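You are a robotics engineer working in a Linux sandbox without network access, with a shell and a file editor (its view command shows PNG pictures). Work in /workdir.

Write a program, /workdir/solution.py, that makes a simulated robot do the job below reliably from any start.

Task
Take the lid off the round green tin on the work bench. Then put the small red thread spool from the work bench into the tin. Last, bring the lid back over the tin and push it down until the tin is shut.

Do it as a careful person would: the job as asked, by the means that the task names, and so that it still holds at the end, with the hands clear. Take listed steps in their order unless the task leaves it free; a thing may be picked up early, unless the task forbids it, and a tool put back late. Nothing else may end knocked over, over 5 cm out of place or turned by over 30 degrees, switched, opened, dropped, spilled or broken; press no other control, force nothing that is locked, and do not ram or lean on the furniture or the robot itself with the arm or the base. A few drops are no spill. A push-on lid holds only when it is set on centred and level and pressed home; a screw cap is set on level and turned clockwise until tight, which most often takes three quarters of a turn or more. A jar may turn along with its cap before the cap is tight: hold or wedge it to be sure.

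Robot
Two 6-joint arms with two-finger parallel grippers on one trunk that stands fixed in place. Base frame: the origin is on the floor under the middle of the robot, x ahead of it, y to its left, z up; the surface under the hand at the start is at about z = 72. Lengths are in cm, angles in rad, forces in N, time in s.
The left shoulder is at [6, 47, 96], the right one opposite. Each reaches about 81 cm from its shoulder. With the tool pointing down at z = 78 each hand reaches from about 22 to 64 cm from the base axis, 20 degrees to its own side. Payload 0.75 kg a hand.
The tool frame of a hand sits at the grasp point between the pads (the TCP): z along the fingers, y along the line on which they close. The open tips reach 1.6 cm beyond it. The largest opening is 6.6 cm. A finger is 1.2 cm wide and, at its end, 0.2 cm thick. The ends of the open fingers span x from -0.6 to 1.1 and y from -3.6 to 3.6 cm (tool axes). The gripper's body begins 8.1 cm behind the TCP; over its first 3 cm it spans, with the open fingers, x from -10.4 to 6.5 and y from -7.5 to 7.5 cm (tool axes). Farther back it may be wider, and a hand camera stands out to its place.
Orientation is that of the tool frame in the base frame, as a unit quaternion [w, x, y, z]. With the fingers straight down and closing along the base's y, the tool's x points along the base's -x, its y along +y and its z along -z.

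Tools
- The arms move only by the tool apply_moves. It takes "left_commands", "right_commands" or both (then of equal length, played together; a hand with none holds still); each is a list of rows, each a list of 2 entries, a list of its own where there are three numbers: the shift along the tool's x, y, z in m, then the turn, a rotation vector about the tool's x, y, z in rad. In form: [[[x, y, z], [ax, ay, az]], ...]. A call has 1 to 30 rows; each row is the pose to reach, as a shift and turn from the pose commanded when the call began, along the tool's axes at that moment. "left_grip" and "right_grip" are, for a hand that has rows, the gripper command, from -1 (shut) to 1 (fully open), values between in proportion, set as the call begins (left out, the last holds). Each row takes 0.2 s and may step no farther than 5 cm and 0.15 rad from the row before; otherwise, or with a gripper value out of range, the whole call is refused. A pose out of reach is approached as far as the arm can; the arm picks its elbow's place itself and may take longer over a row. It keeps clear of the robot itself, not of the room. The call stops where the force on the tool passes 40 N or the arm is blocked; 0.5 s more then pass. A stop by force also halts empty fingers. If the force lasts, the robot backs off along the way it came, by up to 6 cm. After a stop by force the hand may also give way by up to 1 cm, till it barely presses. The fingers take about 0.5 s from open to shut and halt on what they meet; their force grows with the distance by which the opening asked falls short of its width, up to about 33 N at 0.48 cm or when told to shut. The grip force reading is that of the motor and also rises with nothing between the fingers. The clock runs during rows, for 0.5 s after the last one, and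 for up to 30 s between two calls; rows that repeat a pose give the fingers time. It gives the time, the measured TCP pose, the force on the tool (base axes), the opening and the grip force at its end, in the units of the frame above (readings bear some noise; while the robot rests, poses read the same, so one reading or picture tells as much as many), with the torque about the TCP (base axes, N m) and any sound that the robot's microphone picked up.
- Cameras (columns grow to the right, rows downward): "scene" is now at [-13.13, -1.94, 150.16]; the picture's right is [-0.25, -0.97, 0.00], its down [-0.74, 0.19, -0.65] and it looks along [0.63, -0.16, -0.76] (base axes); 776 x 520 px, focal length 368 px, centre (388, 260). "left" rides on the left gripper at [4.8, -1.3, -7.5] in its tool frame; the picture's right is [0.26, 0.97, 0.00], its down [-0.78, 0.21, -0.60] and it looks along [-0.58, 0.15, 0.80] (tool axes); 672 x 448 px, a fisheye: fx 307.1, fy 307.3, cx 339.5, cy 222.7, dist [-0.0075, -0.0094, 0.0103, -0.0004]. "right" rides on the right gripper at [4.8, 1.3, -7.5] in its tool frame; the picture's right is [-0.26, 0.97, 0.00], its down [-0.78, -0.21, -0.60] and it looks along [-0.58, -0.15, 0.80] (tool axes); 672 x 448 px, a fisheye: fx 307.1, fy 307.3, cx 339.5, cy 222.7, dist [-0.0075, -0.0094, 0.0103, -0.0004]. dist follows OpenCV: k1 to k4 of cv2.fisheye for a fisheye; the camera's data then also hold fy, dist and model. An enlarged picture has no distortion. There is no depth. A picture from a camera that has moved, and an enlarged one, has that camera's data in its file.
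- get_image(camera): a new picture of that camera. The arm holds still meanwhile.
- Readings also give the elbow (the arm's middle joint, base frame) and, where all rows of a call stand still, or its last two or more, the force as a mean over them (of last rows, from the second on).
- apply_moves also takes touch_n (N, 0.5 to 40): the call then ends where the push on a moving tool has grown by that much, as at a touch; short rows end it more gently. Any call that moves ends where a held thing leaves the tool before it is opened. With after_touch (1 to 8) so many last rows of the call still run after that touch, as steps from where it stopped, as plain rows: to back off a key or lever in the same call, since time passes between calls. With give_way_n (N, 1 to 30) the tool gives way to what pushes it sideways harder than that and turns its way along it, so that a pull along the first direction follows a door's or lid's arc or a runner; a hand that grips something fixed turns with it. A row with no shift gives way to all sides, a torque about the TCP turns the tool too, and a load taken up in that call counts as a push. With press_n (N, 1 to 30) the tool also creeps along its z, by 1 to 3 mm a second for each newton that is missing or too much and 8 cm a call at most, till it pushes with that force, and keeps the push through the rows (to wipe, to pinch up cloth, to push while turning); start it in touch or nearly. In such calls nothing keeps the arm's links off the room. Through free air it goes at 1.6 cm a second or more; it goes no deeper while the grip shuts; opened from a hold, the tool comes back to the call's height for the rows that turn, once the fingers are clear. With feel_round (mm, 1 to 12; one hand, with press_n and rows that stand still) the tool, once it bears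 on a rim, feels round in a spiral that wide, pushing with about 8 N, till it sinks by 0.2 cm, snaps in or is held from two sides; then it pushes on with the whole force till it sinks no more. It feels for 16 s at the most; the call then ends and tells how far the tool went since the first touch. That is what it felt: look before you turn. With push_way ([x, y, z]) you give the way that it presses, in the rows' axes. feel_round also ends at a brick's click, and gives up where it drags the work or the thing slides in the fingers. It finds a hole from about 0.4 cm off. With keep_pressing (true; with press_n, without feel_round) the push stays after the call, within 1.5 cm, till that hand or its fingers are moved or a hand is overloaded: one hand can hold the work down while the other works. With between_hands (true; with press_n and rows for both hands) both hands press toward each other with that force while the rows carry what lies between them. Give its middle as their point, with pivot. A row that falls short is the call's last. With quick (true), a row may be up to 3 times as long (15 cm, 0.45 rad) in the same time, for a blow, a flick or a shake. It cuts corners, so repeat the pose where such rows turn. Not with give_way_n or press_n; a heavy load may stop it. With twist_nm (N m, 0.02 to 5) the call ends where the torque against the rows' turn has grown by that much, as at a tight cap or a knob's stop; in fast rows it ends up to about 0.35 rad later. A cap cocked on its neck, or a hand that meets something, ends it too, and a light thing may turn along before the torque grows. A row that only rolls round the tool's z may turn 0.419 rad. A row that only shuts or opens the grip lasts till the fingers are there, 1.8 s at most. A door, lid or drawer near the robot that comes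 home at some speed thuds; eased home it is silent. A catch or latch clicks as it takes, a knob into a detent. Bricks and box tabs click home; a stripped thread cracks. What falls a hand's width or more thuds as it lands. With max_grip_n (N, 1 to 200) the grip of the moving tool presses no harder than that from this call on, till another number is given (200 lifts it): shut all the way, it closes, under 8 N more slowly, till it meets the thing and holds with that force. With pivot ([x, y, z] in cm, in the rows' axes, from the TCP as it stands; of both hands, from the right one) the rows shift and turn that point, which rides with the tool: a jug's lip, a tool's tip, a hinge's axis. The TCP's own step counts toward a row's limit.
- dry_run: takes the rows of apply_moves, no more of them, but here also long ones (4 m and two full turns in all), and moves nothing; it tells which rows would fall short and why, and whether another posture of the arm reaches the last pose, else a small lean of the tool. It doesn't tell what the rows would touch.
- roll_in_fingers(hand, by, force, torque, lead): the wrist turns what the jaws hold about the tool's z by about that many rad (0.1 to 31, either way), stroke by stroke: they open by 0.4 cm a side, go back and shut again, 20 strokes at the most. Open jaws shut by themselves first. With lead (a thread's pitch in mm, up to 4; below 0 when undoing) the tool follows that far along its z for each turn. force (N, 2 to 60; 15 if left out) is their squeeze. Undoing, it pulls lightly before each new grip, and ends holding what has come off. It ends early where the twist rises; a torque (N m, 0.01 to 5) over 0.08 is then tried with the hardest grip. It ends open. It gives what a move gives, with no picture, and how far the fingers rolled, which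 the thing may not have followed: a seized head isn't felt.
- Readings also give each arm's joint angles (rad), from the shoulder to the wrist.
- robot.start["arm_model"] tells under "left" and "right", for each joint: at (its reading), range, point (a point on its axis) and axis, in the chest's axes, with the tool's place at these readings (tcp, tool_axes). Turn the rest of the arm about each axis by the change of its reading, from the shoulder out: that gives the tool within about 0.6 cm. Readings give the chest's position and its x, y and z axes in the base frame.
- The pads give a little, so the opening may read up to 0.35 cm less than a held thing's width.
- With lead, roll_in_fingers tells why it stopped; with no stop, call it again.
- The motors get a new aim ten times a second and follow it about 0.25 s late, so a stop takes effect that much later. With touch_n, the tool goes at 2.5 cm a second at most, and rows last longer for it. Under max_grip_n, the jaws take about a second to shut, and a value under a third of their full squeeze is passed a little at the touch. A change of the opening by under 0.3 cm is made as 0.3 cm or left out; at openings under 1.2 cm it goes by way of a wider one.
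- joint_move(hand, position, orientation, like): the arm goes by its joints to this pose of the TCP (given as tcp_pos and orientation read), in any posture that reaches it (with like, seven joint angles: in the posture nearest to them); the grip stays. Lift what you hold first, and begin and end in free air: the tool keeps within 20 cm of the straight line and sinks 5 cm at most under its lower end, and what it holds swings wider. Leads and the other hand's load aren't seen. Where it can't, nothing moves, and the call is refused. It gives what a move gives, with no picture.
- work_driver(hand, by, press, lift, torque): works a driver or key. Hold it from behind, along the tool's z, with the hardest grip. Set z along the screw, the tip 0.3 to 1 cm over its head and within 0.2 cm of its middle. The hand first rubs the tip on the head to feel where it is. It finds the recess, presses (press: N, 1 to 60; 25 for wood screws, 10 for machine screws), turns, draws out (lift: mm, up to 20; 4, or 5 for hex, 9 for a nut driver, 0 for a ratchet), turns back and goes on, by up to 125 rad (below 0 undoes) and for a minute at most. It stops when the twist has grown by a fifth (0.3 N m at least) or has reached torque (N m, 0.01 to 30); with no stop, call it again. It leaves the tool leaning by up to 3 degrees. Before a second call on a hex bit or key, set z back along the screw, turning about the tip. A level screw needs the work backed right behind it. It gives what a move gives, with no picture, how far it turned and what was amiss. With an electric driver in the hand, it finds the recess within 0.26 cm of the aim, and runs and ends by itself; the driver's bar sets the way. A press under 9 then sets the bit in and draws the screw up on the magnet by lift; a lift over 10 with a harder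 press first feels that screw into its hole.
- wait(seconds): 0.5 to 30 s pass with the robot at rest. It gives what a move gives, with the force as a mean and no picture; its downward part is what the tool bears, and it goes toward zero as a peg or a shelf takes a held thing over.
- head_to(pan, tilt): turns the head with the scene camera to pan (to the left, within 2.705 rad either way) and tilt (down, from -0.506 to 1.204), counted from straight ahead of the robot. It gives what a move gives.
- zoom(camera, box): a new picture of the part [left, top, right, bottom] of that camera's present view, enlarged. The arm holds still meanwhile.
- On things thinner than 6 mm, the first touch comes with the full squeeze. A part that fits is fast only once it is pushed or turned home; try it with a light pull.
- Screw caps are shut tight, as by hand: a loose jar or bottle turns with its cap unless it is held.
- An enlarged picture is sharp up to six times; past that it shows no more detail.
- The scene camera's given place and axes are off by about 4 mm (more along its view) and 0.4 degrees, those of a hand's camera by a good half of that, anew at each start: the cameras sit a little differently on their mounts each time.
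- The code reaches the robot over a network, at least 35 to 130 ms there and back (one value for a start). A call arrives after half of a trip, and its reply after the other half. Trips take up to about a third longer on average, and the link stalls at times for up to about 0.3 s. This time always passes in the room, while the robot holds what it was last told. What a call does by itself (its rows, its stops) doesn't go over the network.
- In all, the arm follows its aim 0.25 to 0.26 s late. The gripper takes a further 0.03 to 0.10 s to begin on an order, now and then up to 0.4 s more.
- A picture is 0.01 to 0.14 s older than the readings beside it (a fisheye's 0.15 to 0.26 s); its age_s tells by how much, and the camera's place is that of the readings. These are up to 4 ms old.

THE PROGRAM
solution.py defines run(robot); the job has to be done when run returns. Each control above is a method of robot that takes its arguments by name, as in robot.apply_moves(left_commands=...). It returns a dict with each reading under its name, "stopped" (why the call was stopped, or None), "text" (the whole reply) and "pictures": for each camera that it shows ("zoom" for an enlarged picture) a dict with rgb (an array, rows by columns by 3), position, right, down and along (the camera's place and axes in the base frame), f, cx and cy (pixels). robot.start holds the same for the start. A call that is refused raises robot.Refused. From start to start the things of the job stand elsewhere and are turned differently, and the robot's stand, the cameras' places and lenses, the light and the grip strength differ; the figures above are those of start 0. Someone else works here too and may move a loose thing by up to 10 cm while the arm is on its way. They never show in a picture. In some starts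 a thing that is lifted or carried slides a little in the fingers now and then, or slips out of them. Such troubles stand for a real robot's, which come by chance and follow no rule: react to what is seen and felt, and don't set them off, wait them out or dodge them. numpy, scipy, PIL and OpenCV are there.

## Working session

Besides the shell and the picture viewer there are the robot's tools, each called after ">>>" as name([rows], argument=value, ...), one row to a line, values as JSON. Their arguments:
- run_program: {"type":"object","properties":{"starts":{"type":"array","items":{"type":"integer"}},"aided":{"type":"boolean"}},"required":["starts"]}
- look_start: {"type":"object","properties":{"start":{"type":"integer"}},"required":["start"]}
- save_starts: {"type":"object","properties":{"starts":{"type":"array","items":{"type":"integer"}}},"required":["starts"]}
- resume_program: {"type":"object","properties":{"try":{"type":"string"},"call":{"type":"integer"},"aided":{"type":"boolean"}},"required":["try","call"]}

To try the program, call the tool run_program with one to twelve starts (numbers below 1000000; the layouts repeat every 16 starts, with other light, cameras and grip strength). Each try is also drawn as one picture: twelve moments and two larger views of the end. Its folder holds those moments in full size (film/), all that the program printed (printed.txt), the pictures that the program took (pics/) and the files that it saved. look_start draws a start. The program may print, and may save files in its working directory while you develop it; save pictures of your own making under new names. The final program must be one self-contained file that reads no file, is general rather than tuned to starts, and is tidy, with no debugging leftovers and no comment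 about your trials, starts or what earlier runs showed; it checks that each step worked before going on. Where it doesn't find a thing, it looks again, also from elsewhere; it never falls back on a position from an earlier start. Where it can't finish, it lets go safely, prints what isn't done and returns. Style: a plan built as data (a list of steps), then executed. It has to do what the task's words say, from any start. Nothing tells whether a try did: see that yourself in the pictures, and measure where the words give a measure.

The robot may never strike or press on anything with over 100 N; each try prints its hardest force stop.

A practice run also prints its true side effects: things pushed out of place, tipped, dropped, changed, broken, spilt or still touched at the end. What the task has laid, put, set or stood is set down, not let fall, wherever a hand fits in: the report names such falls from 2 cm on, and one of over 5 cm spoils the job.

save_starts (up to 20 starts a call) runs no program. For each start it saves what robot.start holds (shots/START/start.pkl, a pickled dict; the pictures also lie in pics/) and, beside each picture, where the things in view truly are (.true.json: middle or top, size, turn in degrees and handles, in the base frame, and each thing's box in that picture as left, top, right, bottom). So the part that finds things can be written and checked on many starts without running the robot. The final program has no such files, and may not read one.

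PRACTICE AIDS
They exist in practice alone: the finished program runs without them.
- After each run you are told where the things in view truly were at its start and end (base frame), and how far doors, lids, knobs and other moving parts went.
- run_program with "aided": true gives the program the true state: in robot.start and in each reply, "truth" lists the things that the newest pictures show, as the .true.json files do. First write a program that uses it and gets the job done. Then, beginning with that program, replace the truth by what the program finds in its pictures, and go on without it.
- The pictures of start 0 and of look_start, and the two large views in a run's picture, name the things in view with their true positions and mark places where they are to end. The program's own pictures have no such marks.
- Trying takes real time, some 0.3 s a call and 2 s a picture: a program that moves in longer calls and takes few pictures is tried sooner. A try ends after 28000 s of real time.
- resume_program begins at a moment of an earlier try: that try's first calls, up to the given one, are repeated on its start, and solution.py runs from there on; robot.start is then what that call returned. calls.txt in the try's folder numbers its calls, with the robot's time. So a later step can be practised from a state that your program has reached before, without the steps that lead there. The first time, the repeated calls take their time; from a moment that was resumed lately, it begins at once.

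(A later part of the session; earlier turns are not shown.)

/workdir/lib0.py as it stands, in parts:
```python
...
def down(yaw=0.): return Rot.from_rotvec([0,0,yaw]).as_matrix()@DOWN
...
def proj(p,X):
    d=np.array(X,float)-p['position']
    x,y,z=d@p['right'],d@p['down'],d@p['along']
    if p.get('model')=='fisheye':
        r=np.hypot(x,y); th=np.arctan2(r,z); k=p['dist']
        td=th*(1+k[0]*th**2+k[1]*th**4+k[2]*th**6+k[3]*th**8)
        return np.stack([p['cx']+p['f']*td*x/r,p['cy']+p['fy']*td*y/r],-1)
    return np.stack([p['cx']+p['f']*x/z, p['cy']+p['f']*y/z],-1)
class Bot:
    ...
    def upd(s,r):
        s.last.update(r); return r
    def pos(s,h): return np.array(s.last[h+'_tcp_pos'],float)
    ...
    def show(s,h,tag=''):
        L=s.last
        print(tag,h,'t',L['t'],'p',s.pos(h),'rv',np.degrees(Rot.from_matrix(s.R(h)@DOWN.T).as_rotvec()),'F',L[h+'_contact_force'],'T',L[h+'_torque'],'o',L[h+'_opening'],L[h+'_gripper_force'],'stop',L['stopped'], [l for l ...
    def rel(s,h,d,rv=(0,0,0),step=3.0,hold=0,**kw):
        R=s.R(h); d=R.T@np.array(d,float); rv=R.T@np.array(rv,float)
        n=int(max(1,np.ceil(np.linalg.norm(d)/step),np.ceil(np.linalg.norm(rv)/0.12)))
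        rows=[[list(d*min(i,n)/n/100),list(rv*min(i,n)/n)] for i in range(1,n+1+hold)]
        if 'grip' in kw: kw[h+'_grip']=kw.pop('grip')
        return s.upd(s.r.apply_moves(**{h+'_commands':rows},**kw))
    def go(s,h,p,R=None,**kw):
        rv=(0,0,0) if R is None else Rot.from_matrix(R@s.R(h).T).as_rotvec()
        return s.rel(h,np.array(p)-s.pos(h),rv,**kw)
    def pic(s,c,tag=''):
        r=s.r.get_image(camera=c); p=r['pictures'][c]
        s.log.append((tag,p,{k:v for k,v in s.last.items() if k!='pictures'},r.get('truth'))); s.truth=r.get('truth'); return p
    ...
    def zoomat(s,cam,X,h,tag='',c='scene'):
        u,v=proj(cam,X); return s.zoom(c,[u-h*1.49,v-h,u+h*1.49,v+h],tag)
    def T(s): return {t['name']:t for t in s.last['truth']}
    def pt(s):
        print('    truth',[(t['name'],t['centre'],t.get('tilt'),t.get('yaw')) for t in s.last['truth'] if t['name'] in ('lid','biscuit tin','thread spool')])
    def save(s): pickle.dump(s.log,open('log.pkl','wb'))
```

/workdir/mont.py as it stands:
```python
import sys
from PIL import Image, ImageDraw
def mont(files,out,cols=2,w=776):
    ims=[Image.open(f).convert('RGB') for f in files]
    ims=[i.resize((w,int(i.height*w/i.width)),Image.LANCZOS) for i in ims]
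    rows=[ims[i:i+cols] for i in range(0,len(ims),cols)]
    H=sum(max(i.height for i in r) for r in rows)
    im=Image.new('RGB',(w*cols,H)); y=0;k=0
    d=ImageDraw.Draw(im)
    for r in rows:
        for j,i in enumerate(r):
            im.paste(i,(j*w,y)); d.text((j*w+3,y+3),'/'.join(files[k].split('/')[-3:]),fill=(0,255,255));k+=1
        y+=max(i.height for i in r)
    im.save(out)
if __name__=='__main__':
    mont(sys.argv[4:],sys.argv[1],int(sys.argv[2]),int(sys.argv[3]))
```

```bash
cd /workdir; head -32 runs/003_start0/printed.txt; ls runs/003_start0/ runs/003_start0/pics; P=runs/003_start0/pics; python3 mont.py /tmp/m.png 3 600 $(ls $P/*_right.png | tail -5) $P/*zoom.png
```

```text
 left t 1.8 p [30.04 31.81 99.81] rv [ 0.23  0.57 -0.23] F [11.9, -8.4, 3.5] T [0.3, 0.3, 0.01] o 6.6 0.0 stop None []
100 right t 3.1 p [ 37.14  -1.78 101.91] rv [ 0.34 -0.23  0.46] F [-4.2, -7.6, -0.5] T [0.23, -0.05, 0.09] o 6.6 0.1 stop None ['right hand out of reach, approached as far as the arm can: row 3 (row 3: the arm is stretched; short by 0.6 cm and 0.0 rad)']
100 right t 3.9 p [ 37.11  -1.67 101.51] rv [0.11 0.   0.34] F [-2.4, -3.1, 2.5] T [0.32, -0.12, 0.09] o 6.6 0.0 stop None ['right hand out of reach, approached as far as the arm can: row 1 (row 1: the arm is stretched; short by 1.5 cm and 0.0 rad)']
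pred knob [367.68  86.48]
95 right t 5.3 p [38.28  0.69 95.58] rv [ 0.92 -0.46 -0.11] F [1.8, 2.3, 5.3] T [-0.19, 0.23, 0.05] o 6.6 0.1 stop None []
95 right t 6.1 p [38.09  0.59 94.43] rv [-0.57  0.46  0.  ] F [0.6, -0.9, 3.8] T [-0.08, 0.19, 0.06] o 6.6 0.1 stop None []
pred knob [341.88 101.88]
90 right t 7.3 p [38.08  0.5  87.64] rv [-2.52  1.37  0.11] F [21.4, 31.3, -0.1] T [-0.13, 0.26, 0.03] o 6.6 0.0 stop None []
90 right t 8.1 p [38.14  0.76 90.19] rv [ 0.34 -0.23 -0.11] F [18.6, 29.0, 2.3] T [-0.28, 0.07, -0.02] o 6.6 0.0 stop None []
pred knob [335.61 120.05]
87 right t 9.2 p [38.21  0.88 87.96] rv [ 0.92 -0.57 -0.11] F [12.8, 19.7, 2.4] T [-0.23, 0.29, 0.01] o 6.6 0.0 stop None []
87 right t 10.1 p [38.22  0.81 87.89] rv [ 0.8  -0.46 -0.23] F [-13.1, -20.1, -2.8] T [0.29, -0.05, -0.03] o 6.6 0.1 stop None []
pred knob [332.4  134.52]
85 right t 11.0 p [38.43  0.85 85.63] rv [ 0.46 -0.46  0.23] F [0.1, 0.3, 4.2] T [-0.31, 0.13, -0.05] o 6.6 0.0 stop None []
85 right t 11.9 p [38.35  0.66 85.03] rv [-0.11 -0.11 -0.23] F [3.4, 4.1, 5.2] T [-0.28, 0.17, 0.05] o 6.6 0.1 stop None []
pred knob [337.16 157.3 ]
dx right t 13.0 p [38.31  0.61 84.86] rv [-0.23  0.   -0.23] F [-0.4, -1.4, 3.5] T [-0.22, 0.17, -0.01] o 6.6 0.1 stop None []
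dx right t 14.0 p [38.3   0.57 84.5 ] rv [-0.46  0.23 -0.23] F [-15.5, -21.8, -0.4] T [0.19, -0.14, 0.02] o 6.6 0.1 stop None []
dx right t 14.9 p [38.35  0.54 84.52] rv [-0.46  0.23 -0.23] F [-17.8, -24.6, -0.7] T [0.3, -0.22, -0.02] o 6.6 0.1 stop None []
dx right t 15.7 p [38.42  0.62 84.55] rv [-0.46  0.23 -0.34] F [-18.4, -25.1, -0.9] T [0.27, -0.18, 0.03] o 6.6 0.0 stop None []
dx right t 16.5 p [38.51  0.6  84.59] rv [-0.46  0.23 -0.34] F [-19.1, -25.7, -1.4] T [0.29, -0.2, -0.04] o 6.6 0.1 stop None []
dx right t 17.3 p [38.61  0.56 84.61] rv [-0.46  0.23 -0.34] F [-18.1, -24.4, -1.4] T [0.23, -0.19, -0.02] o 6.6 0.1 stop None []
-dx right t 18.3 p [38.64  0.56 84.61] rv [-0.46  0.23 -0.34] F [-18.6, -25.7, -1.7] T [0.3, -0.23, -0.04] o 6.6 0.0 stop None []
-dx right t 19.1 p [38.63  0.55 84.61] rv [-0.46  0.23 -0.34] F [-10.3, -14.4, 0.8] T [0.14, -0.11, -0.01] o 6.6 0.1 stop None []
-dx right t 20.0 p [38.56  0.47 84.3 ] rv [-0.57  0.34 -0.34] F [8.2, 9.8, 3.2] T [-0.24, 0.19, -0.02] o 6.6 0.1 stop None []
-dx right t 20.8 p [38.47  0.44 84.17] rv [-0.8   0.34 -0.23] F [9.4, 12.7, 3.3] T [-0.31, 0.2, 0.02] o 6.6 0.0 stop None []
-dx right t 21.6 p [38.41  0.5  84.15] rv [-0.8   0.34 -0.23] F [3.0, 3.9, -0.1] T [-0.05, 0.04, 0.01] o 6.6 0.1 stop None []
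-dx right t 22.5 p [38.28  0.41 83.97] rv [-1.03  0.57 -0.23] F [10.4, 15.2, 2.6] T [-0.26, 0.21, 0.02] o 6.6 0.1 stop None []
dy right t 23.3 p [38.17  0.48 83.98] rv [-1.03  0.57 -0.23] F [2.0, 2.8, 0.1] T [-0.05, 0.04, 0.07] o 6.6 0.0 stop None []
dy right t 24.1 p [38.15  0.5  83.98] rv [-1.03  0.57 -0.23] F [-4.1, -7.5, -0.6] T [0.1, -0.08, 0.07] o 6.6 0.1 stop None []
dy right t 25.0 p [38.18  0.61 84.22] rv [-0.8   0.46 -0.23] F [-14.3, -22.8, -1.2] T [0.26, -0.19, 0.04] o 6.6 0.1 stop None []
dy right t 25.8 p [38.21  0.76 84.46] rv [-0.57  0.34 -0.23] F [-16.4, -24.5, -1.3] T [0.26, -0.18, 0.02] o 6.6 0.0 stop None []
runs/003_start0/:
calls.txt
film
film.png
log.pkl
pics
printed.txt
solution.py

runs/003_start0/pics:
000_left.json
000_left.png
000_right.json
000_right.png
000_scene.json
000_scene.png
004_right.json
004_right.png
008_right.json
008_right.png
011_right.json
011_right.png
014_right.json
014_right.png
018_right.json
018_right.png
019_zoom.json
019_zoom.png
```

View /tmp/m.png

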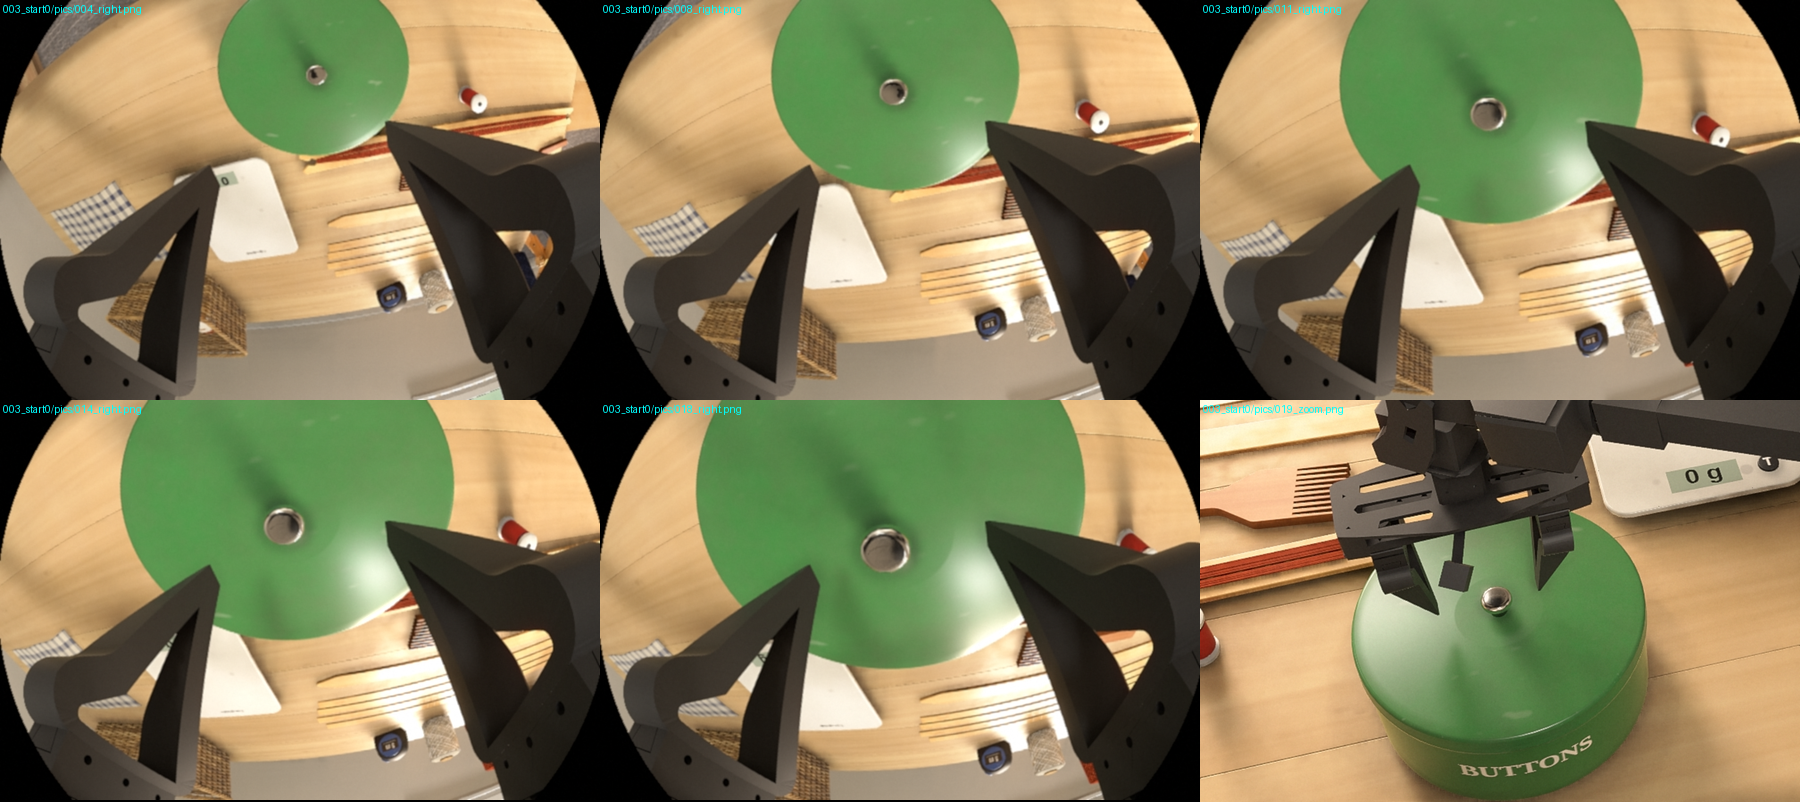

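```bash
cd /workdir; cat >> lib0.py <<'E'
def rays(p,uv):
    uv=np.asarray(uv,float)
    x=(uv[...,0]-p['cx'])/p['f']; y=(uv[...,1]-p['cy'])/p.get('fy',p['f'])
    if p.get('model')=='fisheye':
        td=np.maximum(np.hypot(x,y),1e-9); th=td.copy(); k=p['dist']
        for _ in range(6): th=td/(1+k[0]*th**2+k[1]*th**4+k[2]*th**6+k[3]*th**8)
        v=np.stack([x/td*np.sin(th),y/td*np.sin(th),np.cos(th)],-1)
    else:
        v=np.stack([x,y,np.ones_like(x)],-1); v/=np.linalg.norm(v,axis=-1,keepdims=True)
    return v@np.array([p['right'],p['down'],p['along']])
def quick_knob(p):
    from scipy.optimize import least_squares
    im=cv2.GaussianBlur(p['rgb'].astype(np.float32),(0,0),1)
    m=((im[...,1]-im[...,0]>4)&(im[...,1]-im[...,2]>8)).astype(np.uint8)
    cs,h=cv2.findContours(m,cv2.RETR_CCOMP,cv2.CHAIN_APPROX_NONE)
    i=max(range(len(cs)),key=lambda i:cv2.contourArea(cs[i]))
    c=cs[i][:,0].astype(float); c=c[c[:,1]>3]
    r=rays(p,c); o=p['position']
    X=o+r*((80.3-o[2])/r[:,2:]); 
    def res(a):
        X=o+r*((a[2]-o[2])/r[:,2:]); return np.hypot(*(X[:,:2]-a[:2]).T)-10.08
    a=least_squares(res,[*X[:,:2].mean(0),80.3],loss='cauchy',f_scale=0.1).x
    holes=[cs[j] for j in range(len(cs)) if h[0,j,3]==i and cv2.contourArea(cs[j])>60]
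    pk=proj(p,a+[0,0,2]); hc=min(holes,key=lambda c:np.linalg.norm(c[:,0].mean(0)-pk))
    (u,v),_,_=cv2.fitEllipse(hc); rk=rays(p,[u,v]); K=o+rk*((a[2]+2.0-o[2])/rk[2])
    return a,K
E
cat > exp.py <<'E'
def run(robot):
    b=Bot(robot); T=b.T(); k=np.array(T['lid']['centre']); sc=robot.start['pictures']['scene']
    b.go('left',[30,32,100],down()); b.show('left')
    b.go('right',[k[0]-1,k[1]-1,90],down(),step=2); b.show('right')
    b.go('right',[k[0],k[1],86],down(),step=1); b.show('right')
    a,K=quick_knob(b.pic('right')); print(a,K)
    for i in range(5):
        b.go('right',K+[0,0,0.75+(1 if i==0 else 0)],step=0.5,grip=0.3); b.show('right',i)
        a,K=quick_knob(b.pic('right')); print(a,K, 'err',b.pos('right')-K-[0,0,.75])
        if np.linalg.norm(b.pos('right')-K-[0,0,.75])<0.25: break
    b.zoomat(sc,[k[0],k[1],82],45)
    b.rel('right',[0,0,0],grip=-1,hold=3); b.show('right','shut'); b.pic('right'); b.pt()
    b.zoomat(sc,[k[0],k[1],82],45)
    for i in range(10):
        b.rel('right',[0,0,1.0],step=0.5); b.show('right','up'); b.pt()
        if i%3==2: b.zoomat(sc,[k[0],k[1],82],60)
    b.pic('right')
    b.save()
E
cat lib0.py exp.py > solution.py
```

```text
(no output)
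```

>>> run_program(starts=[2], aided=true)

```text
start 2: the program ran to its end; ended at 24 s after 26 calls; force stops 0; side effects: tin/cap is still touched; picture: runs/004_start2/film.png
truly, at the start (base frame, cm): biscuit tin middle [39.5, -7.6, 76.2], turned -94.0 degrees; thread spool middle [27.9, 10.6, 74.1], turned -32.0 degrees; lid middle [39.5, -7.6, 80.8], turned -94.0 degrees; long wound shuttle middle [55.5, 14.4, 72.7], turned -92.0 degrees; weaving comb middle [63.4, 11.1, 72.5], turned -101.0 degrees
truly, at the end (base frame, cm): biscuit tin middle [38.9, -8.2, 76.2], turned -94.0 degrees; thread spool middle [27.9, 10.6, 74.1], turned -32.0 degrees; lid middle [38.9, -8.2, 88.2], turned -93.0 degrees; kitchen scale tare button middle [52.3, -32.0, 73.9], slid to -0.0 (shut 0.0, open 0.2); long wound shuttle middle [55.5, 14.4, 72.7], turned -92.0 degrees; kitchen scale middle [61.3, -27.1, 72.9], turned -94.0 degrees; weaving comb middle [63.4, 11.1, 72.5], turned -101.0 degrees; threading hook middle [64.3, 33.7, 72.4], turned -82.0 degrees; pick-up stick middle [71.2, 14.8, 72.2], turned -96.0 degrees
truly, parts that move: kitchen scale tare button slides from 0 (shut) to 2 (open) mm: -0 at the start, -0 to -0 on the way, -0 at the end
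39.4, -7.7, 80.8], 0, -94.0)]
up right t 15.0 p [39.83 -8.46 83.44] rv [-0.57  0.92  0.23] F [-3.7, -2.6, -6.8] T [0.25, -0.31, 0.0] o 1.99 28.9 stop None []
    truth [('biscuit tin', [39.2, -7.9, 76.2], 0, -94.0), ('thread spool', [27.9, 10.6, 74.1], 0, -32.0), ('lid', [39.2, -7.9, 81.0], 1, -94.0)]
up right t 16.0 p [39.7  -8.64 83.76] rv [-1.26  1.49  0.11] F [-0.4, 0.9, -10.3] T [0.28, -0.26, -0.04] o 1.99 29.2 stop None []
    truth [('biscuit tin', [39.0, -8.1, 76.2], 0, -94.0), ('thread spool', [27.9, 10.6, 74.1], 0, -32.0), ('lid', [39.0, -8.1, 81.3], 1, -94.0)]
up right t 17.1 p [39.63 -8.72 84.71] rv [-1.26  1.49  0.11] F [-0.8, -0.2, -10.2] T [0.26, -0.27, -0.01] o 1.99 28.8 stop None []
    truth [('biscuit tin', [38.9, -8.2, 76.2], 0, -94.0), ('thread spool', [27.9, 10.6, 74.1], 0, -32.0), ('lid', [38.9, -8.2, 82.3], 2, -94.0)]
up right t 18.2 p [39.62 -8.72 85.72] rv [-1.37  1.6   0.11] F [-0.2, -0.4, -10.3] T [0.25, -0.22, -0.02] o 1.99 29.2 stop None []
    truth [('biscuit tin', [38.9, -8.2, 76.2], 0, -94.0), ('thread spool', [27.9, 10.6, 74.1], 0, -32.0), ('lid', [38.9, -8.2, 83.3], 2, -93.0)]
up right t 19.2 p [39.62 -8.73 86.7 ] rv [-1.37  1.6   0.23] F [-1.1, -0.1, -9.3] T [0.26, -0.22, -0.04] o 1.99 28.6 stop None []
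    truth [('biscuit tin', [38.9, -8.2, 76.2], 0, -94.0), ('thread spool', [27.9, 10.6, 74.1], 0, -32.0), ('lid', [38.9, -8.2, 84.3], 2, -93.0)]
up right t 20.4 p [39.56 -8.77 87.7 ] rv [-1.37  1.6   0.23] F [-0.6, 0.1, -9.6] T [0.22, -0.28, 0.02] o 1.99 29.6 stop None []
    truth [('biscuit tin', [38.9, -8.2, 76.2], 0, -94.0), ('thread spool', [27.9, 10.6, 74.1], 0, -32.0), ('lid', [38.8, -8.3, 85.3], 2, -93.0)]
up right t 21.4 p [39.53 -8.83 88.62] rv [-1.37  1.6   0.23] F [-0.7, 0.2, -10.3] T [0.26, -0.25, 0.04] o 1.99 28.7 stop None []
    truth [('biscuit tin', [38.9, -8.2, 76.2], 0, -94.0), ('thread spool', [27.9, 10.6, 74.1], 0, -32.0), ('lid', [38.8, -8.3, 86.2], 2, -93.0)]
up right t 22.4 p [39.57 -8.74 89.65] rv [-1.26  1.6   0.23] F [-0.9, -0.6, -9.2] T [0.27, -0.29, -0.04] o 1.99 29.1 stop None []
    truth [('biscuit tin', [38.9, -8.2, 76.2], 0, -94.0), ('thread spool', [27.9, 10.6, 74.1], 0, -32.0), ('lid', [38.9, -8.3, 87.2], 2, -93.0)]
up right t 23.6 p [39.63 -8.71 90.65] rv [-1.37  1.6   0.23] F [0.3, -0.2, -9.7] T [0.27, -0.27, 0.01] o 1.99 29.0 stop None []
    truth [('biscuit tin', [38.9, -8.2, 76.2], 0, -94.0), ('thread spool', [27.9, 10.6, 74.1], 0, -32.0), ('lid', [38.9, -8.2, 88.2], 2, -93.0)]
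```

```bash
cd /workdir; head -18 runs/004_start2/printed.txt; P=runs/004_start2/pics; ls $P | grep png | tr '\n' ' '; python3 mont.py /tmp/m.png 3 600 $P/*zoom.png $(ls $P/*_right.png | tail -1)
```

```text
 left t 2.4 p [30.06 31.8  99.89] rv [0.23 0.57 0.11] F [11.2, -8.1, 3.2] T [0.16, 0.09, -0.02] o 6.6 0.0 stop None []
 right t 5.4 p [38.41 -8.8  90.23] rv [-0.34  0.34  0.11] F [-11.5, -12.9, -0.2] T [-0.24, 0.28, -0.03] o 6.6 0.1 stop None []
 right t 7.1 p [39.49 -7.52 86.06] rv [0.   0.   0.11] F [-11.3, -13.7, 1.8] T [-0.33, 0.13, 0.04] o 6.6 0.0 stop None []
[40.31 -8.33 80.47] [40.19 -7.93 82.47]
0 right t 9.0 p [40.38 -7.44 84.59] rv [ 0.8  -0.57  0.23] F [1.9, 2.5, 5.4] T [-0.37, 0.14, 0.01] o 4.3 0.1 stop None []
[40.24 -8.49 80.65] [40.14 -8.01 82.65] err [0.24 0.57 1.19]
1 right t 10.3 p [40.16 -7.97 83.28] rv [ 0.69 -0.57  0.23] F [3.0, 3.6, 5.2] T [-0.3, 0.15, -0.01] o 4.3 0.0 stop None []
[40.2  -8.44 80.66] [40.05 -7.94 82.66] err [ 0.11 -0.03 -0.13]
shut right t 12.3 p [40.14 -8.03 83.17] rv [ 0.69 -0.34  0.11] F [-8.3, -9.0, 1.7] T [0.23, -0.32, 0.02] o 1.99 28.4 stop None ['heard: pop']
    truth [('biscuit tin', [39.5, -7.5, 76.2], 0, -94.0), ('thread spool', [27.9, 10.6, 74.1], 0, -32.0), ('lid', [39.5, -7.5, 80.7], 0, -94.0)]
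up right t 13.8 p [40.02 -8.24 83.21] rv [0.23 0.23 0.23] F [0.0, 1.0, -1.9] T [0.36, -0.38, 0.0] o 1.99 28.8 stop None []
    truth [('biscuit tin', [39.4, -7.6, 76.2], 0, -94.0), ('thread spool', [27.9, 10.6, 74.1], 0, -32.0), ('lid', [39.4, -7.7, 80.8], 0, -94.0)]
up right t 15.0 p [39.83 -8.46 83.44] rv [-0.57  0.92  0.23] F [-3.7, -2.6, -6.8] T [0.25, -0.31, 0.0] o 1.99 28.9 stop None []
    truth [('biscuit tin', [39.2, -7.9, 76.2], 0, -94.0), ('thread spool', [27.9, 10.6, 74.1], 0, -32.0), ('lid', [39.2, -7.9, 81.0], 1, -94.0)]
up right t 16.0 p [39.7  -8.64 83.76] rv [-1.26  1.49  0.11] F [-0.4, 0.9, -10.3] T [0.28, -0.26, -0.04] o 1.99 29.2 stop None []
    truth [('biscuit tin', [39.0, -8.1, 76.2], 0, -94.0), ('thread spool', [27.9, 10.6, 74.1], 0, -32.0), ('lid', [39.0, -8.1, 81.3], 1, -94.0)]
up right t 17.1 p [39.63 -8.72 84.71] rv [-1.26  1.49  0.11] F [-0.8, -0.2, -10.2] T [0.26, -0.27, -0.01] o 1.99 28.8 stop None []
    truth [('biscuit tin', [38.9, -8.2, 76.2], 0, -94.0), ('thread spool', [27.9, 10.6, 74.1], 0, -32.0), ('lid', [38.9, -8.2, 82.3], 2, -94.0)]
000_left.png 000_right.png 000_scene.png 005_right.png 007_right.png 009_right.png 011_zoom.png 013_right.png 014_zoom.png 019_zoom.png 023_zoom.png 028_zoom.png 030_right.png 
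```

View /tmp/m.png

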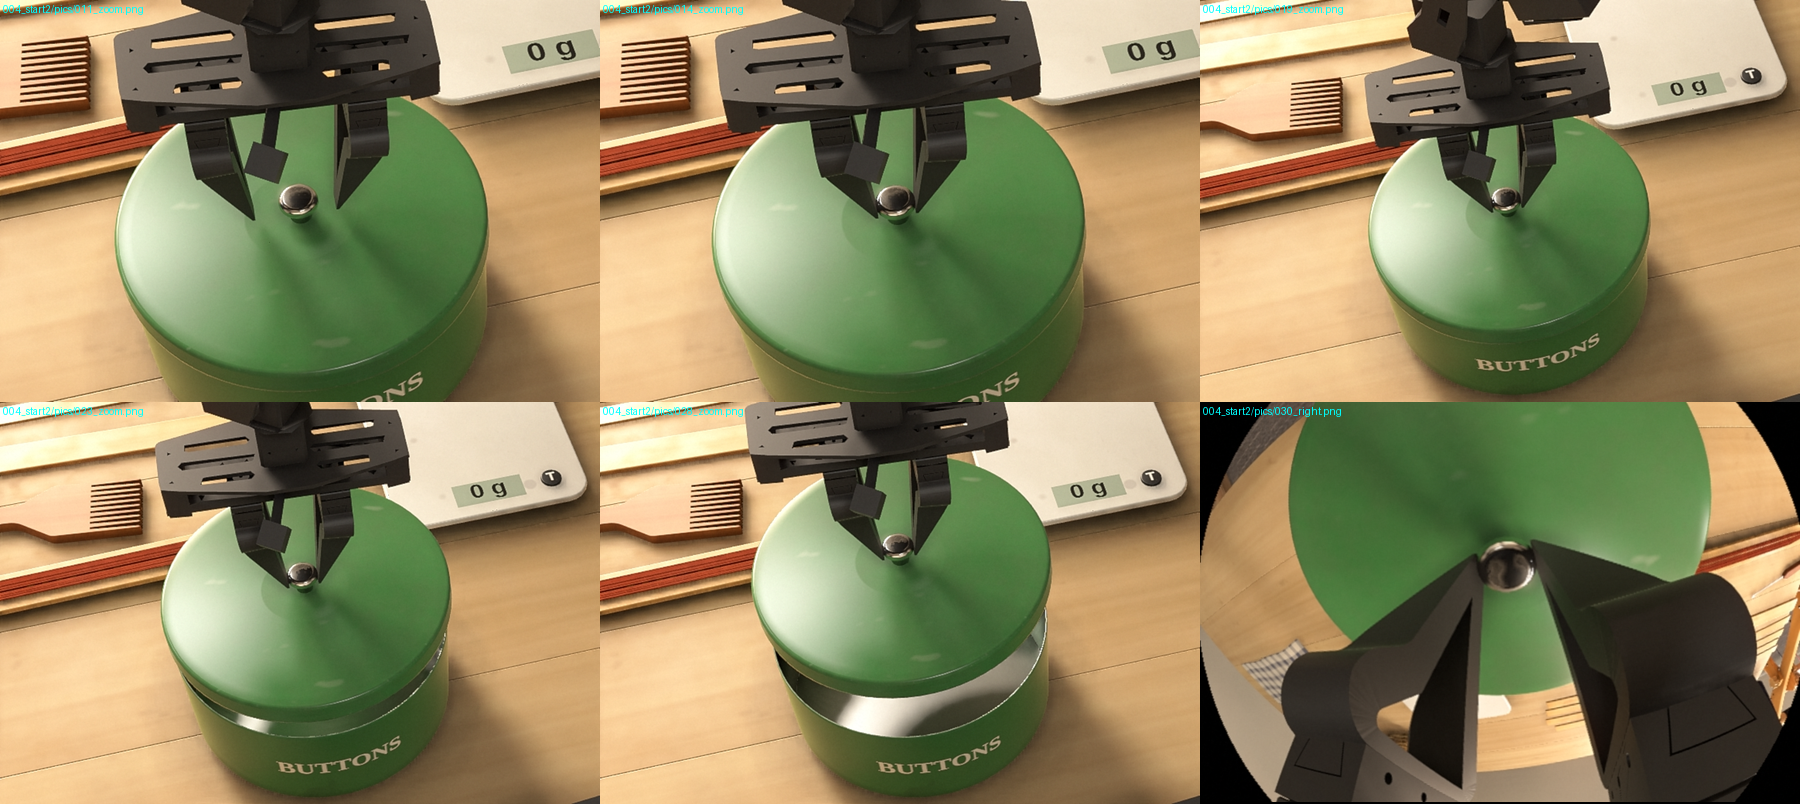

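```bash
cd /workdir; tail -3 runs/004_start2/calls.txt; cat > exp.py <<'E'
def run(robot):
    b=Bot(robot); T=b.T(); k=np.array(T['lid']['centre']); sc=b.pic('scene')
    for i in range(12):
        T=b.T(); e=np.array(T['biscuit tin']['centre'])-T['lid']['centre']
        b.rel('right',[e[0],e[1],-1.0 if i<6 else -0.7],step=0.5); b.show('right','dn'); b.pt()
        if i in (7,9,11): b.zoomat(sc,[k[0],k[1],80],50)
    for f in (8,15,25):
        b.rel('right',[0,0,0],hold=8,press_n=f); b.show('right',f'press{f}'); b.pt()
    b.zoomat(sc,[k[0],k[1],80],50)
    b.rel('right',[0,0,0],hold=3,grip=0.3); b.show('right','open'); b.pt()
    b.rel('right',[0,0,6],step=1); b.show('right','up'); b.pt()
    b.zoomat(sc,[k[0],k[1],80],50)
    b.save()
E
cat lib0.py exp.py > solution.py
```

```text
24 22.5 s zoom
25 23.6 s apply_moves
26 23.7 s get_image
```

>>> resume_program(try="004_start2", call=26, aided=true)

```text
start 2: the program ran to its end; ended at 49 s after 23 calls; force stops 0; side effects: none; picture: runs/005_start2/film.png
truly, at the start (base frame, cm): biscuit tin middle [39.5, -7.6, 76.2], turned -94.0 degrees; thread spool middle [27.9, 10.6, 74.1], turned -32.0 degrees; lid middle [39.5, -7.6, 80.8], turned -94.0 degrees; long wound shuttle middle [55.5, 14.4, 72.7], turned -92.0 degrees; weaving comb middle [63.4, 11.1, 72.5], turned -101.0 degrees
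truly, at the end (base frame, cm): biscuit tin middle [39.0, -8.2, 76.2], turned -94.0 degrees; thread spool middle [27.9, 10.6, 74.1], turned -32.0 degrees; lid middle [39.0, -8.2, 80.8], turned -94.0 degrees; kitchen scale tare button middle [52.3, -32.0, 73.9], slid to -0.0 (shut 0.0, open 0.2); long wound shuttle middle [55.5, 14.4, 72.7], turned -92.0 degrees; kitchen scale middle [61.3, -27.1, 72.9], turned -94.0 degrees; weaving comb middle [63.4, 11.1, 72.5], turned -101.0 degrees; pick-up stick middle [71.2, 14.8, 72.2], turned -96.0 degrees; threading hook middle [64.3, 33.7, 72.4], turned -82.0 degrees
truly, parts that move: kitchen scale tare button slides from 0 (shut) to 2 (open) mm: -0 at the start, -0 to -0 on the way, -0 at the end
83.5], 1, -94.0)]
dn right t 34.0 p [39.52 -8.85 85.21] rv [ 0.69 -0.23  0.11] F [2.4, 2.4, 4.0] T [-0.27, 0.24, 0.03] o 1.99 29.1 stop None []
    truth [('biscuit tin', [38.9, -8.2, 76.2], 0, -94.0), ('thread spool', [27.9, 10.6, 74.1], 0, -32.0), ('lid', [38.9, -8.3, 82.8], 1, -94.0)]
dn right t 35.0 p [39.55 -8.81 84.39] rv [ 0.46 -0.11  0.11] F [-0.5, -1.2, 2.2] T [-0.28, 0.23, 0.02] o 1.99 29.0 stop None []
    truth [('biscuit tin', [38.9, -8.2, 76.2], 0, -94.0), ('thread spool', [27.9, 10.6, 74.1], 0, -32.0), ('lid', [38.9, -8.2, 81.9], 1, -94.0)]
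dn right t 36.2 p [39.63 -8.71 83.64] rv [ 0.57 -0.23  0.11] F [0.3, -0.8, 3.6] T [-0.3, 0.2, 0.05] o 1.99 29.1 stop None []
    truth [('biscuit tin', [38.9, -8.2, 76.2], 0, -94.0), ('thread spool', [27.9, 10.6, 74.1], 0, -32.0), ('lid', [39.0, -8.1, 81.2], 1, -94.0)]
dn right t 37.2 p [39.58 -8.74 83.21] rv [ 0.8  -0.46  0.11] F [4.4, 4.7, 8.8] T [-0.27, 0.32, 0.01] o 1.99 28.8 stop None ['heard: snap']
    truth [('biscuit tin', [38.9, -8.2, 76.2], 0, -94.0), ('thread spool', [27.9, 10.6, 74.1], 0, -32.0), ('lid', [38.9, -8.2, 80.8], 0, -94.0)]
press8 right t 39.8 p [39.59 -8.73 83.21] rv [ 0.92 -0.46  0.11] F [0.5, 0.3, 10.4] T [0.24, -0.07, -0.04] o 1.99 29.0 stop None []
    truth [('biscuit tin', [38.9, -8.2, 76.2], 0, -94.0), ('thread spool', [27.9, 10.6, 74.1], 0, -32.0), ('lid', [38.9, -8.2, 80.8], 0, -94.0)]
press15 right t 42.2 p [39.62 -8.73 83.11] rv [ 1.03 -0.46  0.11] F [2.2, 1.2, 18.0] T [-0.27, 0.43, -0.02] o 1.99 28.6 stop None []
    truth [('biscuit tin', [38.9, -8.2, 76.2], 0, -94.0), ('thread spool', [27.9, 10.6, 74.1], 0, -32.0), ('lid', [38.9, -8.2, 80.8], 0, -94.0)]
press25 right t 44.6 p [39.77 -8.62 82.61] rv [ 1.49 -1.03  0.  ] F [-2.6, -4.7, 27.6] T [-0.82, 0.84, -0.07] o 1.97 29.7 stop None []
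    truth [('biscuit tin', [39.0, -8.1, 76.2], 0, -94.0), ('thread spool', [27.9, 10.6, 74.1], 0, -32.0), ('lid', [39.0, -8.1, 80.8], 0, -94.0)]
open right t 46.4 p [39.82 -7.76 82.72] rv [ 2.98 -1.83  0.11] F [-3.2, -1.0, 21.5] T [-0.39, 0.47, -0.1] o 4.18 0.1 stop None []
    truth [('biscuit tin', [39.0, -8.1, 76.2], 0, -94.0), ('thread spool', [27.9, 10.6, 74.1], 0, -32.0), ('lid', [39.0, -8.1, 80.8], 0, -94.0)]
up right t 48.5 p [39.14 -8.93 84.23] rv [-1.15  1.37  0.11] F [-1.1, -1.1, -7.6] T [0.33, -0.15, -0.04] o 4.27 0.0 stop None []
    truth [('biscuit tin', [39.0, -8.2, 76.2], 0, -94.0), ('thread spool', [27.9, 10.6, 74.1], 0, -32.0), ('lid', [39.0, -8.2, 80.8], 0, -94.0)]
```

```bash
cd /workdir; ls . runs; P=runs/005_start2/pics; python3 mont.py /tmp/m.png 3 600 $(ls $P/*zoom.png | tail -5)
```

```text
.:
exp.py
lib0.py
mont.py
pics
runs
shots
solution.py
start0
summ.py

runs:
002_start0
003_start0
004_start2
005_start2
```

View /tmp/m.png

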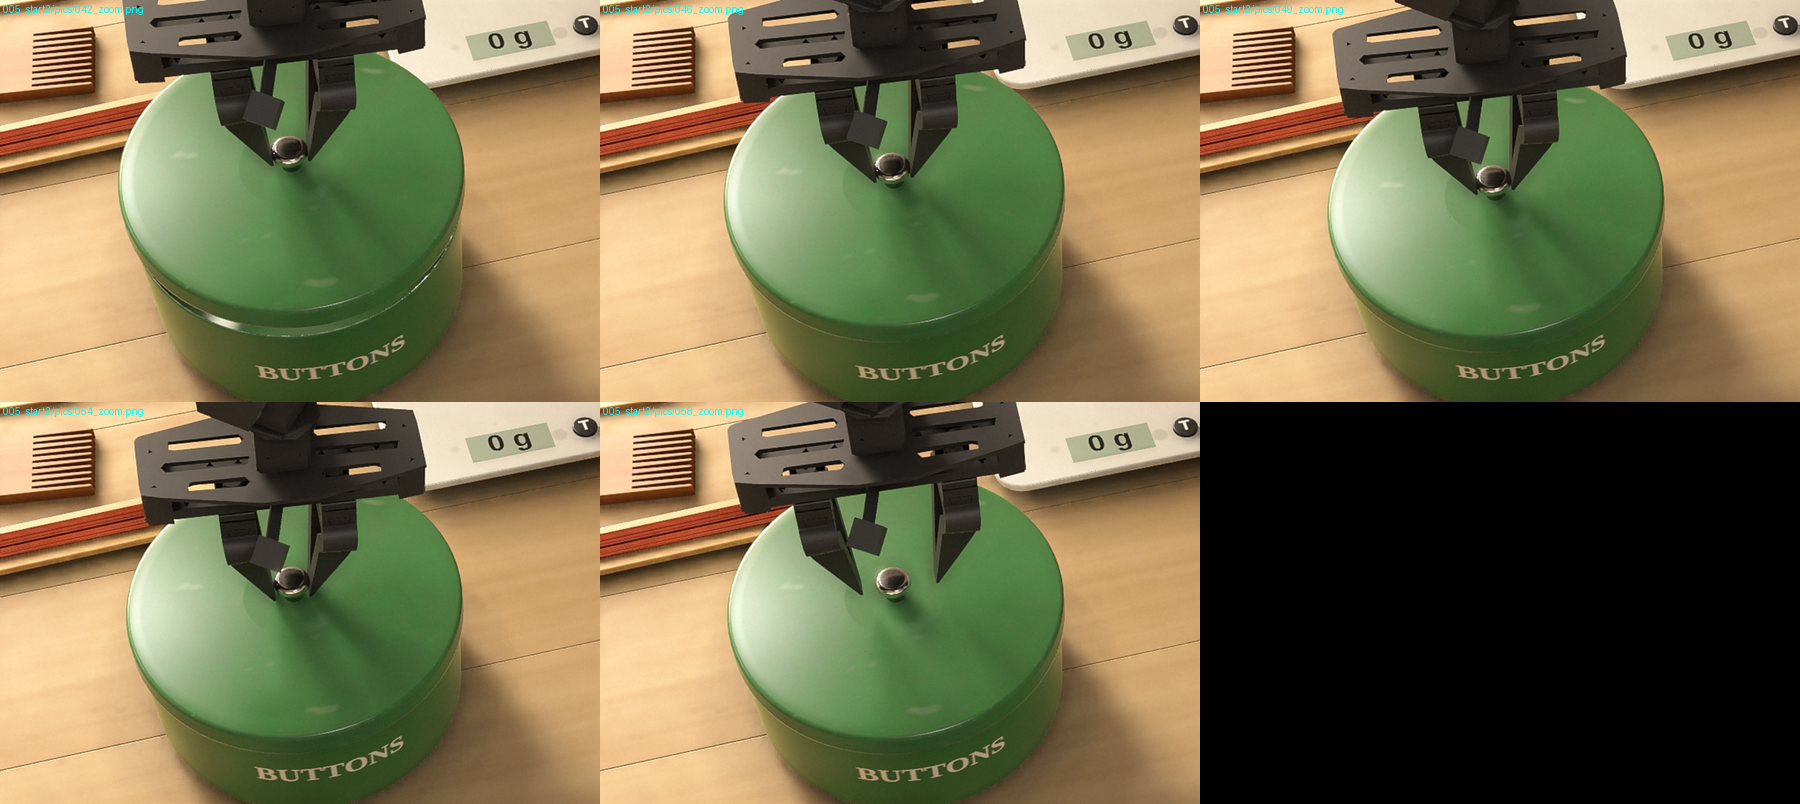

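```bash
cd /workdir; cat >> lib0.py <<'E'
J6=[0,1,3,4,5,6]
class Kin:
    def __init__(s,start,h):
        m=start['arm_model'][h]; c=np.array(start['chest position'],float); A=np.array(start['chest axes'],float).T
        s.q0=np.array(m['at'])[J6]; s.pt=np.array(m['point'])[J6]@A.T+c
        s.ax=np.array(m['axis'])[J6]@A.T; s.ax/=np.linalg.norm(s.ax,axis=1,keepdims=True)
        s.p0=A@np.array(m['tcp'])+c; s.R0=Rot.from_matrix(A@np.array(m['tool_axes']).T).as_matrix()
        s.rng=np.array(m['range'])[J6]
    def fk(s,q,jac=False):
        R=np.eye(3); t=np.zeros(3); P=[];W=[]
        for a,p,d in zip(s.ax,s.pt,q-s.q0):
            P.append(R@p+t); W.append(R@a)
            r=Rot.from_rotvec(a*d).as_matrix(); t=t+R@(p-r@p); R=R@r
        p=R@s.p0+t
        if jac:
            W=np.array(W); return p,R@s.R0,np.vstack([np.cross(W,p-np.array(P)).T,W.T])
        return p,R@s.R0
    def ik(s,p,R,q):
        q=q.copy()
        for i in range(60):
            a,B,J=s.fk(q,True); e=np.r_[p-a,20*Rot.from_matrix(R@B.T).as_rotvec()]
            if np.linalg.norm(e)<1e-3: break
            J[3:]*=20; d=np.linalg.solve(J.T@J+0.3*np.eye(6),J.T@e); q+=d*min(1,0.3/np.abs(d).max())
            q=np.clip(q,s.rng[:,0],s.rng[:,1])
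        return q,np.linalg.norm(e)
E
cat > exp.py <<'E'
def run(robot):
    b=Bot(robot); out=[]
    K={h:Kin(robot.start,h) for h in ('left','right')}
    qc={h:K[h].q0.copy() for h in K}
    def mv(tq,tag,n=None):
        cmd={}
        if n is None: n=int(max(1,max(np.abs(tq[h]-qc[h]).max() for h in tq)/0.05+1))
        for h in tq:
            p0,R0=K[h].fk(qc[h]); rows=[]
            for i in range(1,n+1):
                p,R=K[h].fk(qc[h]+(tq[h]-qc[h])*i/n)
                rows.append([list(R0.T@(p-p0)/100),list(Rot.from_matrix(R0.T@R).as_rotvec())])
            cmd[h+'_commands']=rows; qc[h]=tq[h].copy()
        r=b.upd(robot.apply_moves(**cmd))
        if r['stopped'] or 'reach' in r['text']: b.show('right',tag)
        out.append((tag,{h:qc[h].copy() for h in qc},{k:v for k,v in r.items() if k!='pictures'}))
    mv(qc,'zero')
    tq={'right':K['right'].ik(np.array([38,-12,92.]),down(),qc['right'])[0],'left':K['left'].ik(np.array([36,20,92.]),down(),qc['left'])[0]}
    mv(tq,'go')
    for j in range(6):
        for sgn,n in ((1,5),(-1,10),(1,5)):
            for i in range(n):
                d=np.zeros(6); d[j]=sgn*0.008
                mv({h:qc[h]+d for h in qc},f'j{j}')
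    pickle.dump((robot.start,out),open('j.pkl','wb'))
E
cat lib0.py exp.py > solution.py
```

```text
(no output)
```

>>> run_program(starts=[2,7], aided=true)

```text
start 2: the program ran to its end; ended at 105 s after 122 calls; force stops 0; side effects: none; picture: runs/006_start2/film.png
truly, at the start (base frame, cm): biscuit tin middle [39.5, -7.6, 76.2], turned -94.0 degrees; thread spool middle [27.9, 10.6, 74.1], turned -32.0 degrees; lid middle [39.5, -7.6, 80.8], turned -94.0 degrees; long wound shuttle middle [55.5, 14.4, 72.7], turned -92.0 degrees; weaving comb middle [63.4, 11.1, 72.5], turned -101.0 degrees
truly, at the end (base frame, cm): biscuit tin middle [39.5, -7.6, 76.2], turned -94.0 degrees; thread spool middle [27.9, 10.6, 74.1], turned -32.0 degrees; lid middle [39.5, -7.6, 80.8], turned -94.0 degrees; long wound shuttle middle [55.5, 14.4, 72.7], turned -92.0 degrees; kitchen scale tare button middle [52.3, -32.0, 73.9], slid to -0.0 (shut 0.0, open 0.2); kitchen scale middle [61.3, -27.1, 72.9], turned -94.0 degrees; weaving comb middle [63.4, 11.1, 72.5], turned -101.0 degrees; threading hook middle [64.3, 33.7, 72.4], turned -82.0 degrees; pick-up stick middle [71.2, 14.8, 72.2], turned -96.0 degrees
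truly, parts that move: kitchen scale tare button slides from 0 (shut) to 2 (open) mm: -0 at the start, -0 to -0 on the way, -0 at the end

start 7: the program ran to its end; ended at 104 s after 122 calls; force stops 0; side effects: none; picture: runs/006_start7/film.png
truly, at the start (base frame, cm): biscuit tin middle [46.4, -7.1, 76.2], turned -91.0 degrees; thread spool middle [36.6, 19.6, 74.1], turned 5.0 degrees; lid middle [46.4, -7.1, 80.8], turned -91.0 degrees; long wound shuttle middle [61.4, 15.6, 72.7], turned -90.0 degrees
truly, at the end (base frame, cm): biscuit tin middle [46.4, -7.1, 76.2], turned -91.0 degrees; thread spool middle [36.6, 19.6, 74.1], turned 5.0 degrees; lid middle [46.4, -7.1, 80.8], turned -91.0 degrees; long wound shuttle middle [61.4, 15.6, 72.7], turned -90.0 degrees; kitchen scale middle [68.9, -25.6, 72.9], turned -91.0 degrees; weaving comb middle [69.5, 12.7, 72.5], turned -98.0 degrees; threading hook middle [69.3, 35.3, 72.4], turned -79.0 degrees
truly, parts that move: kitchen scale tare button slides from 0 (shut) to 2 (open) mm: -0 at the start, -0 to -0 on the way, -0 at the end
```

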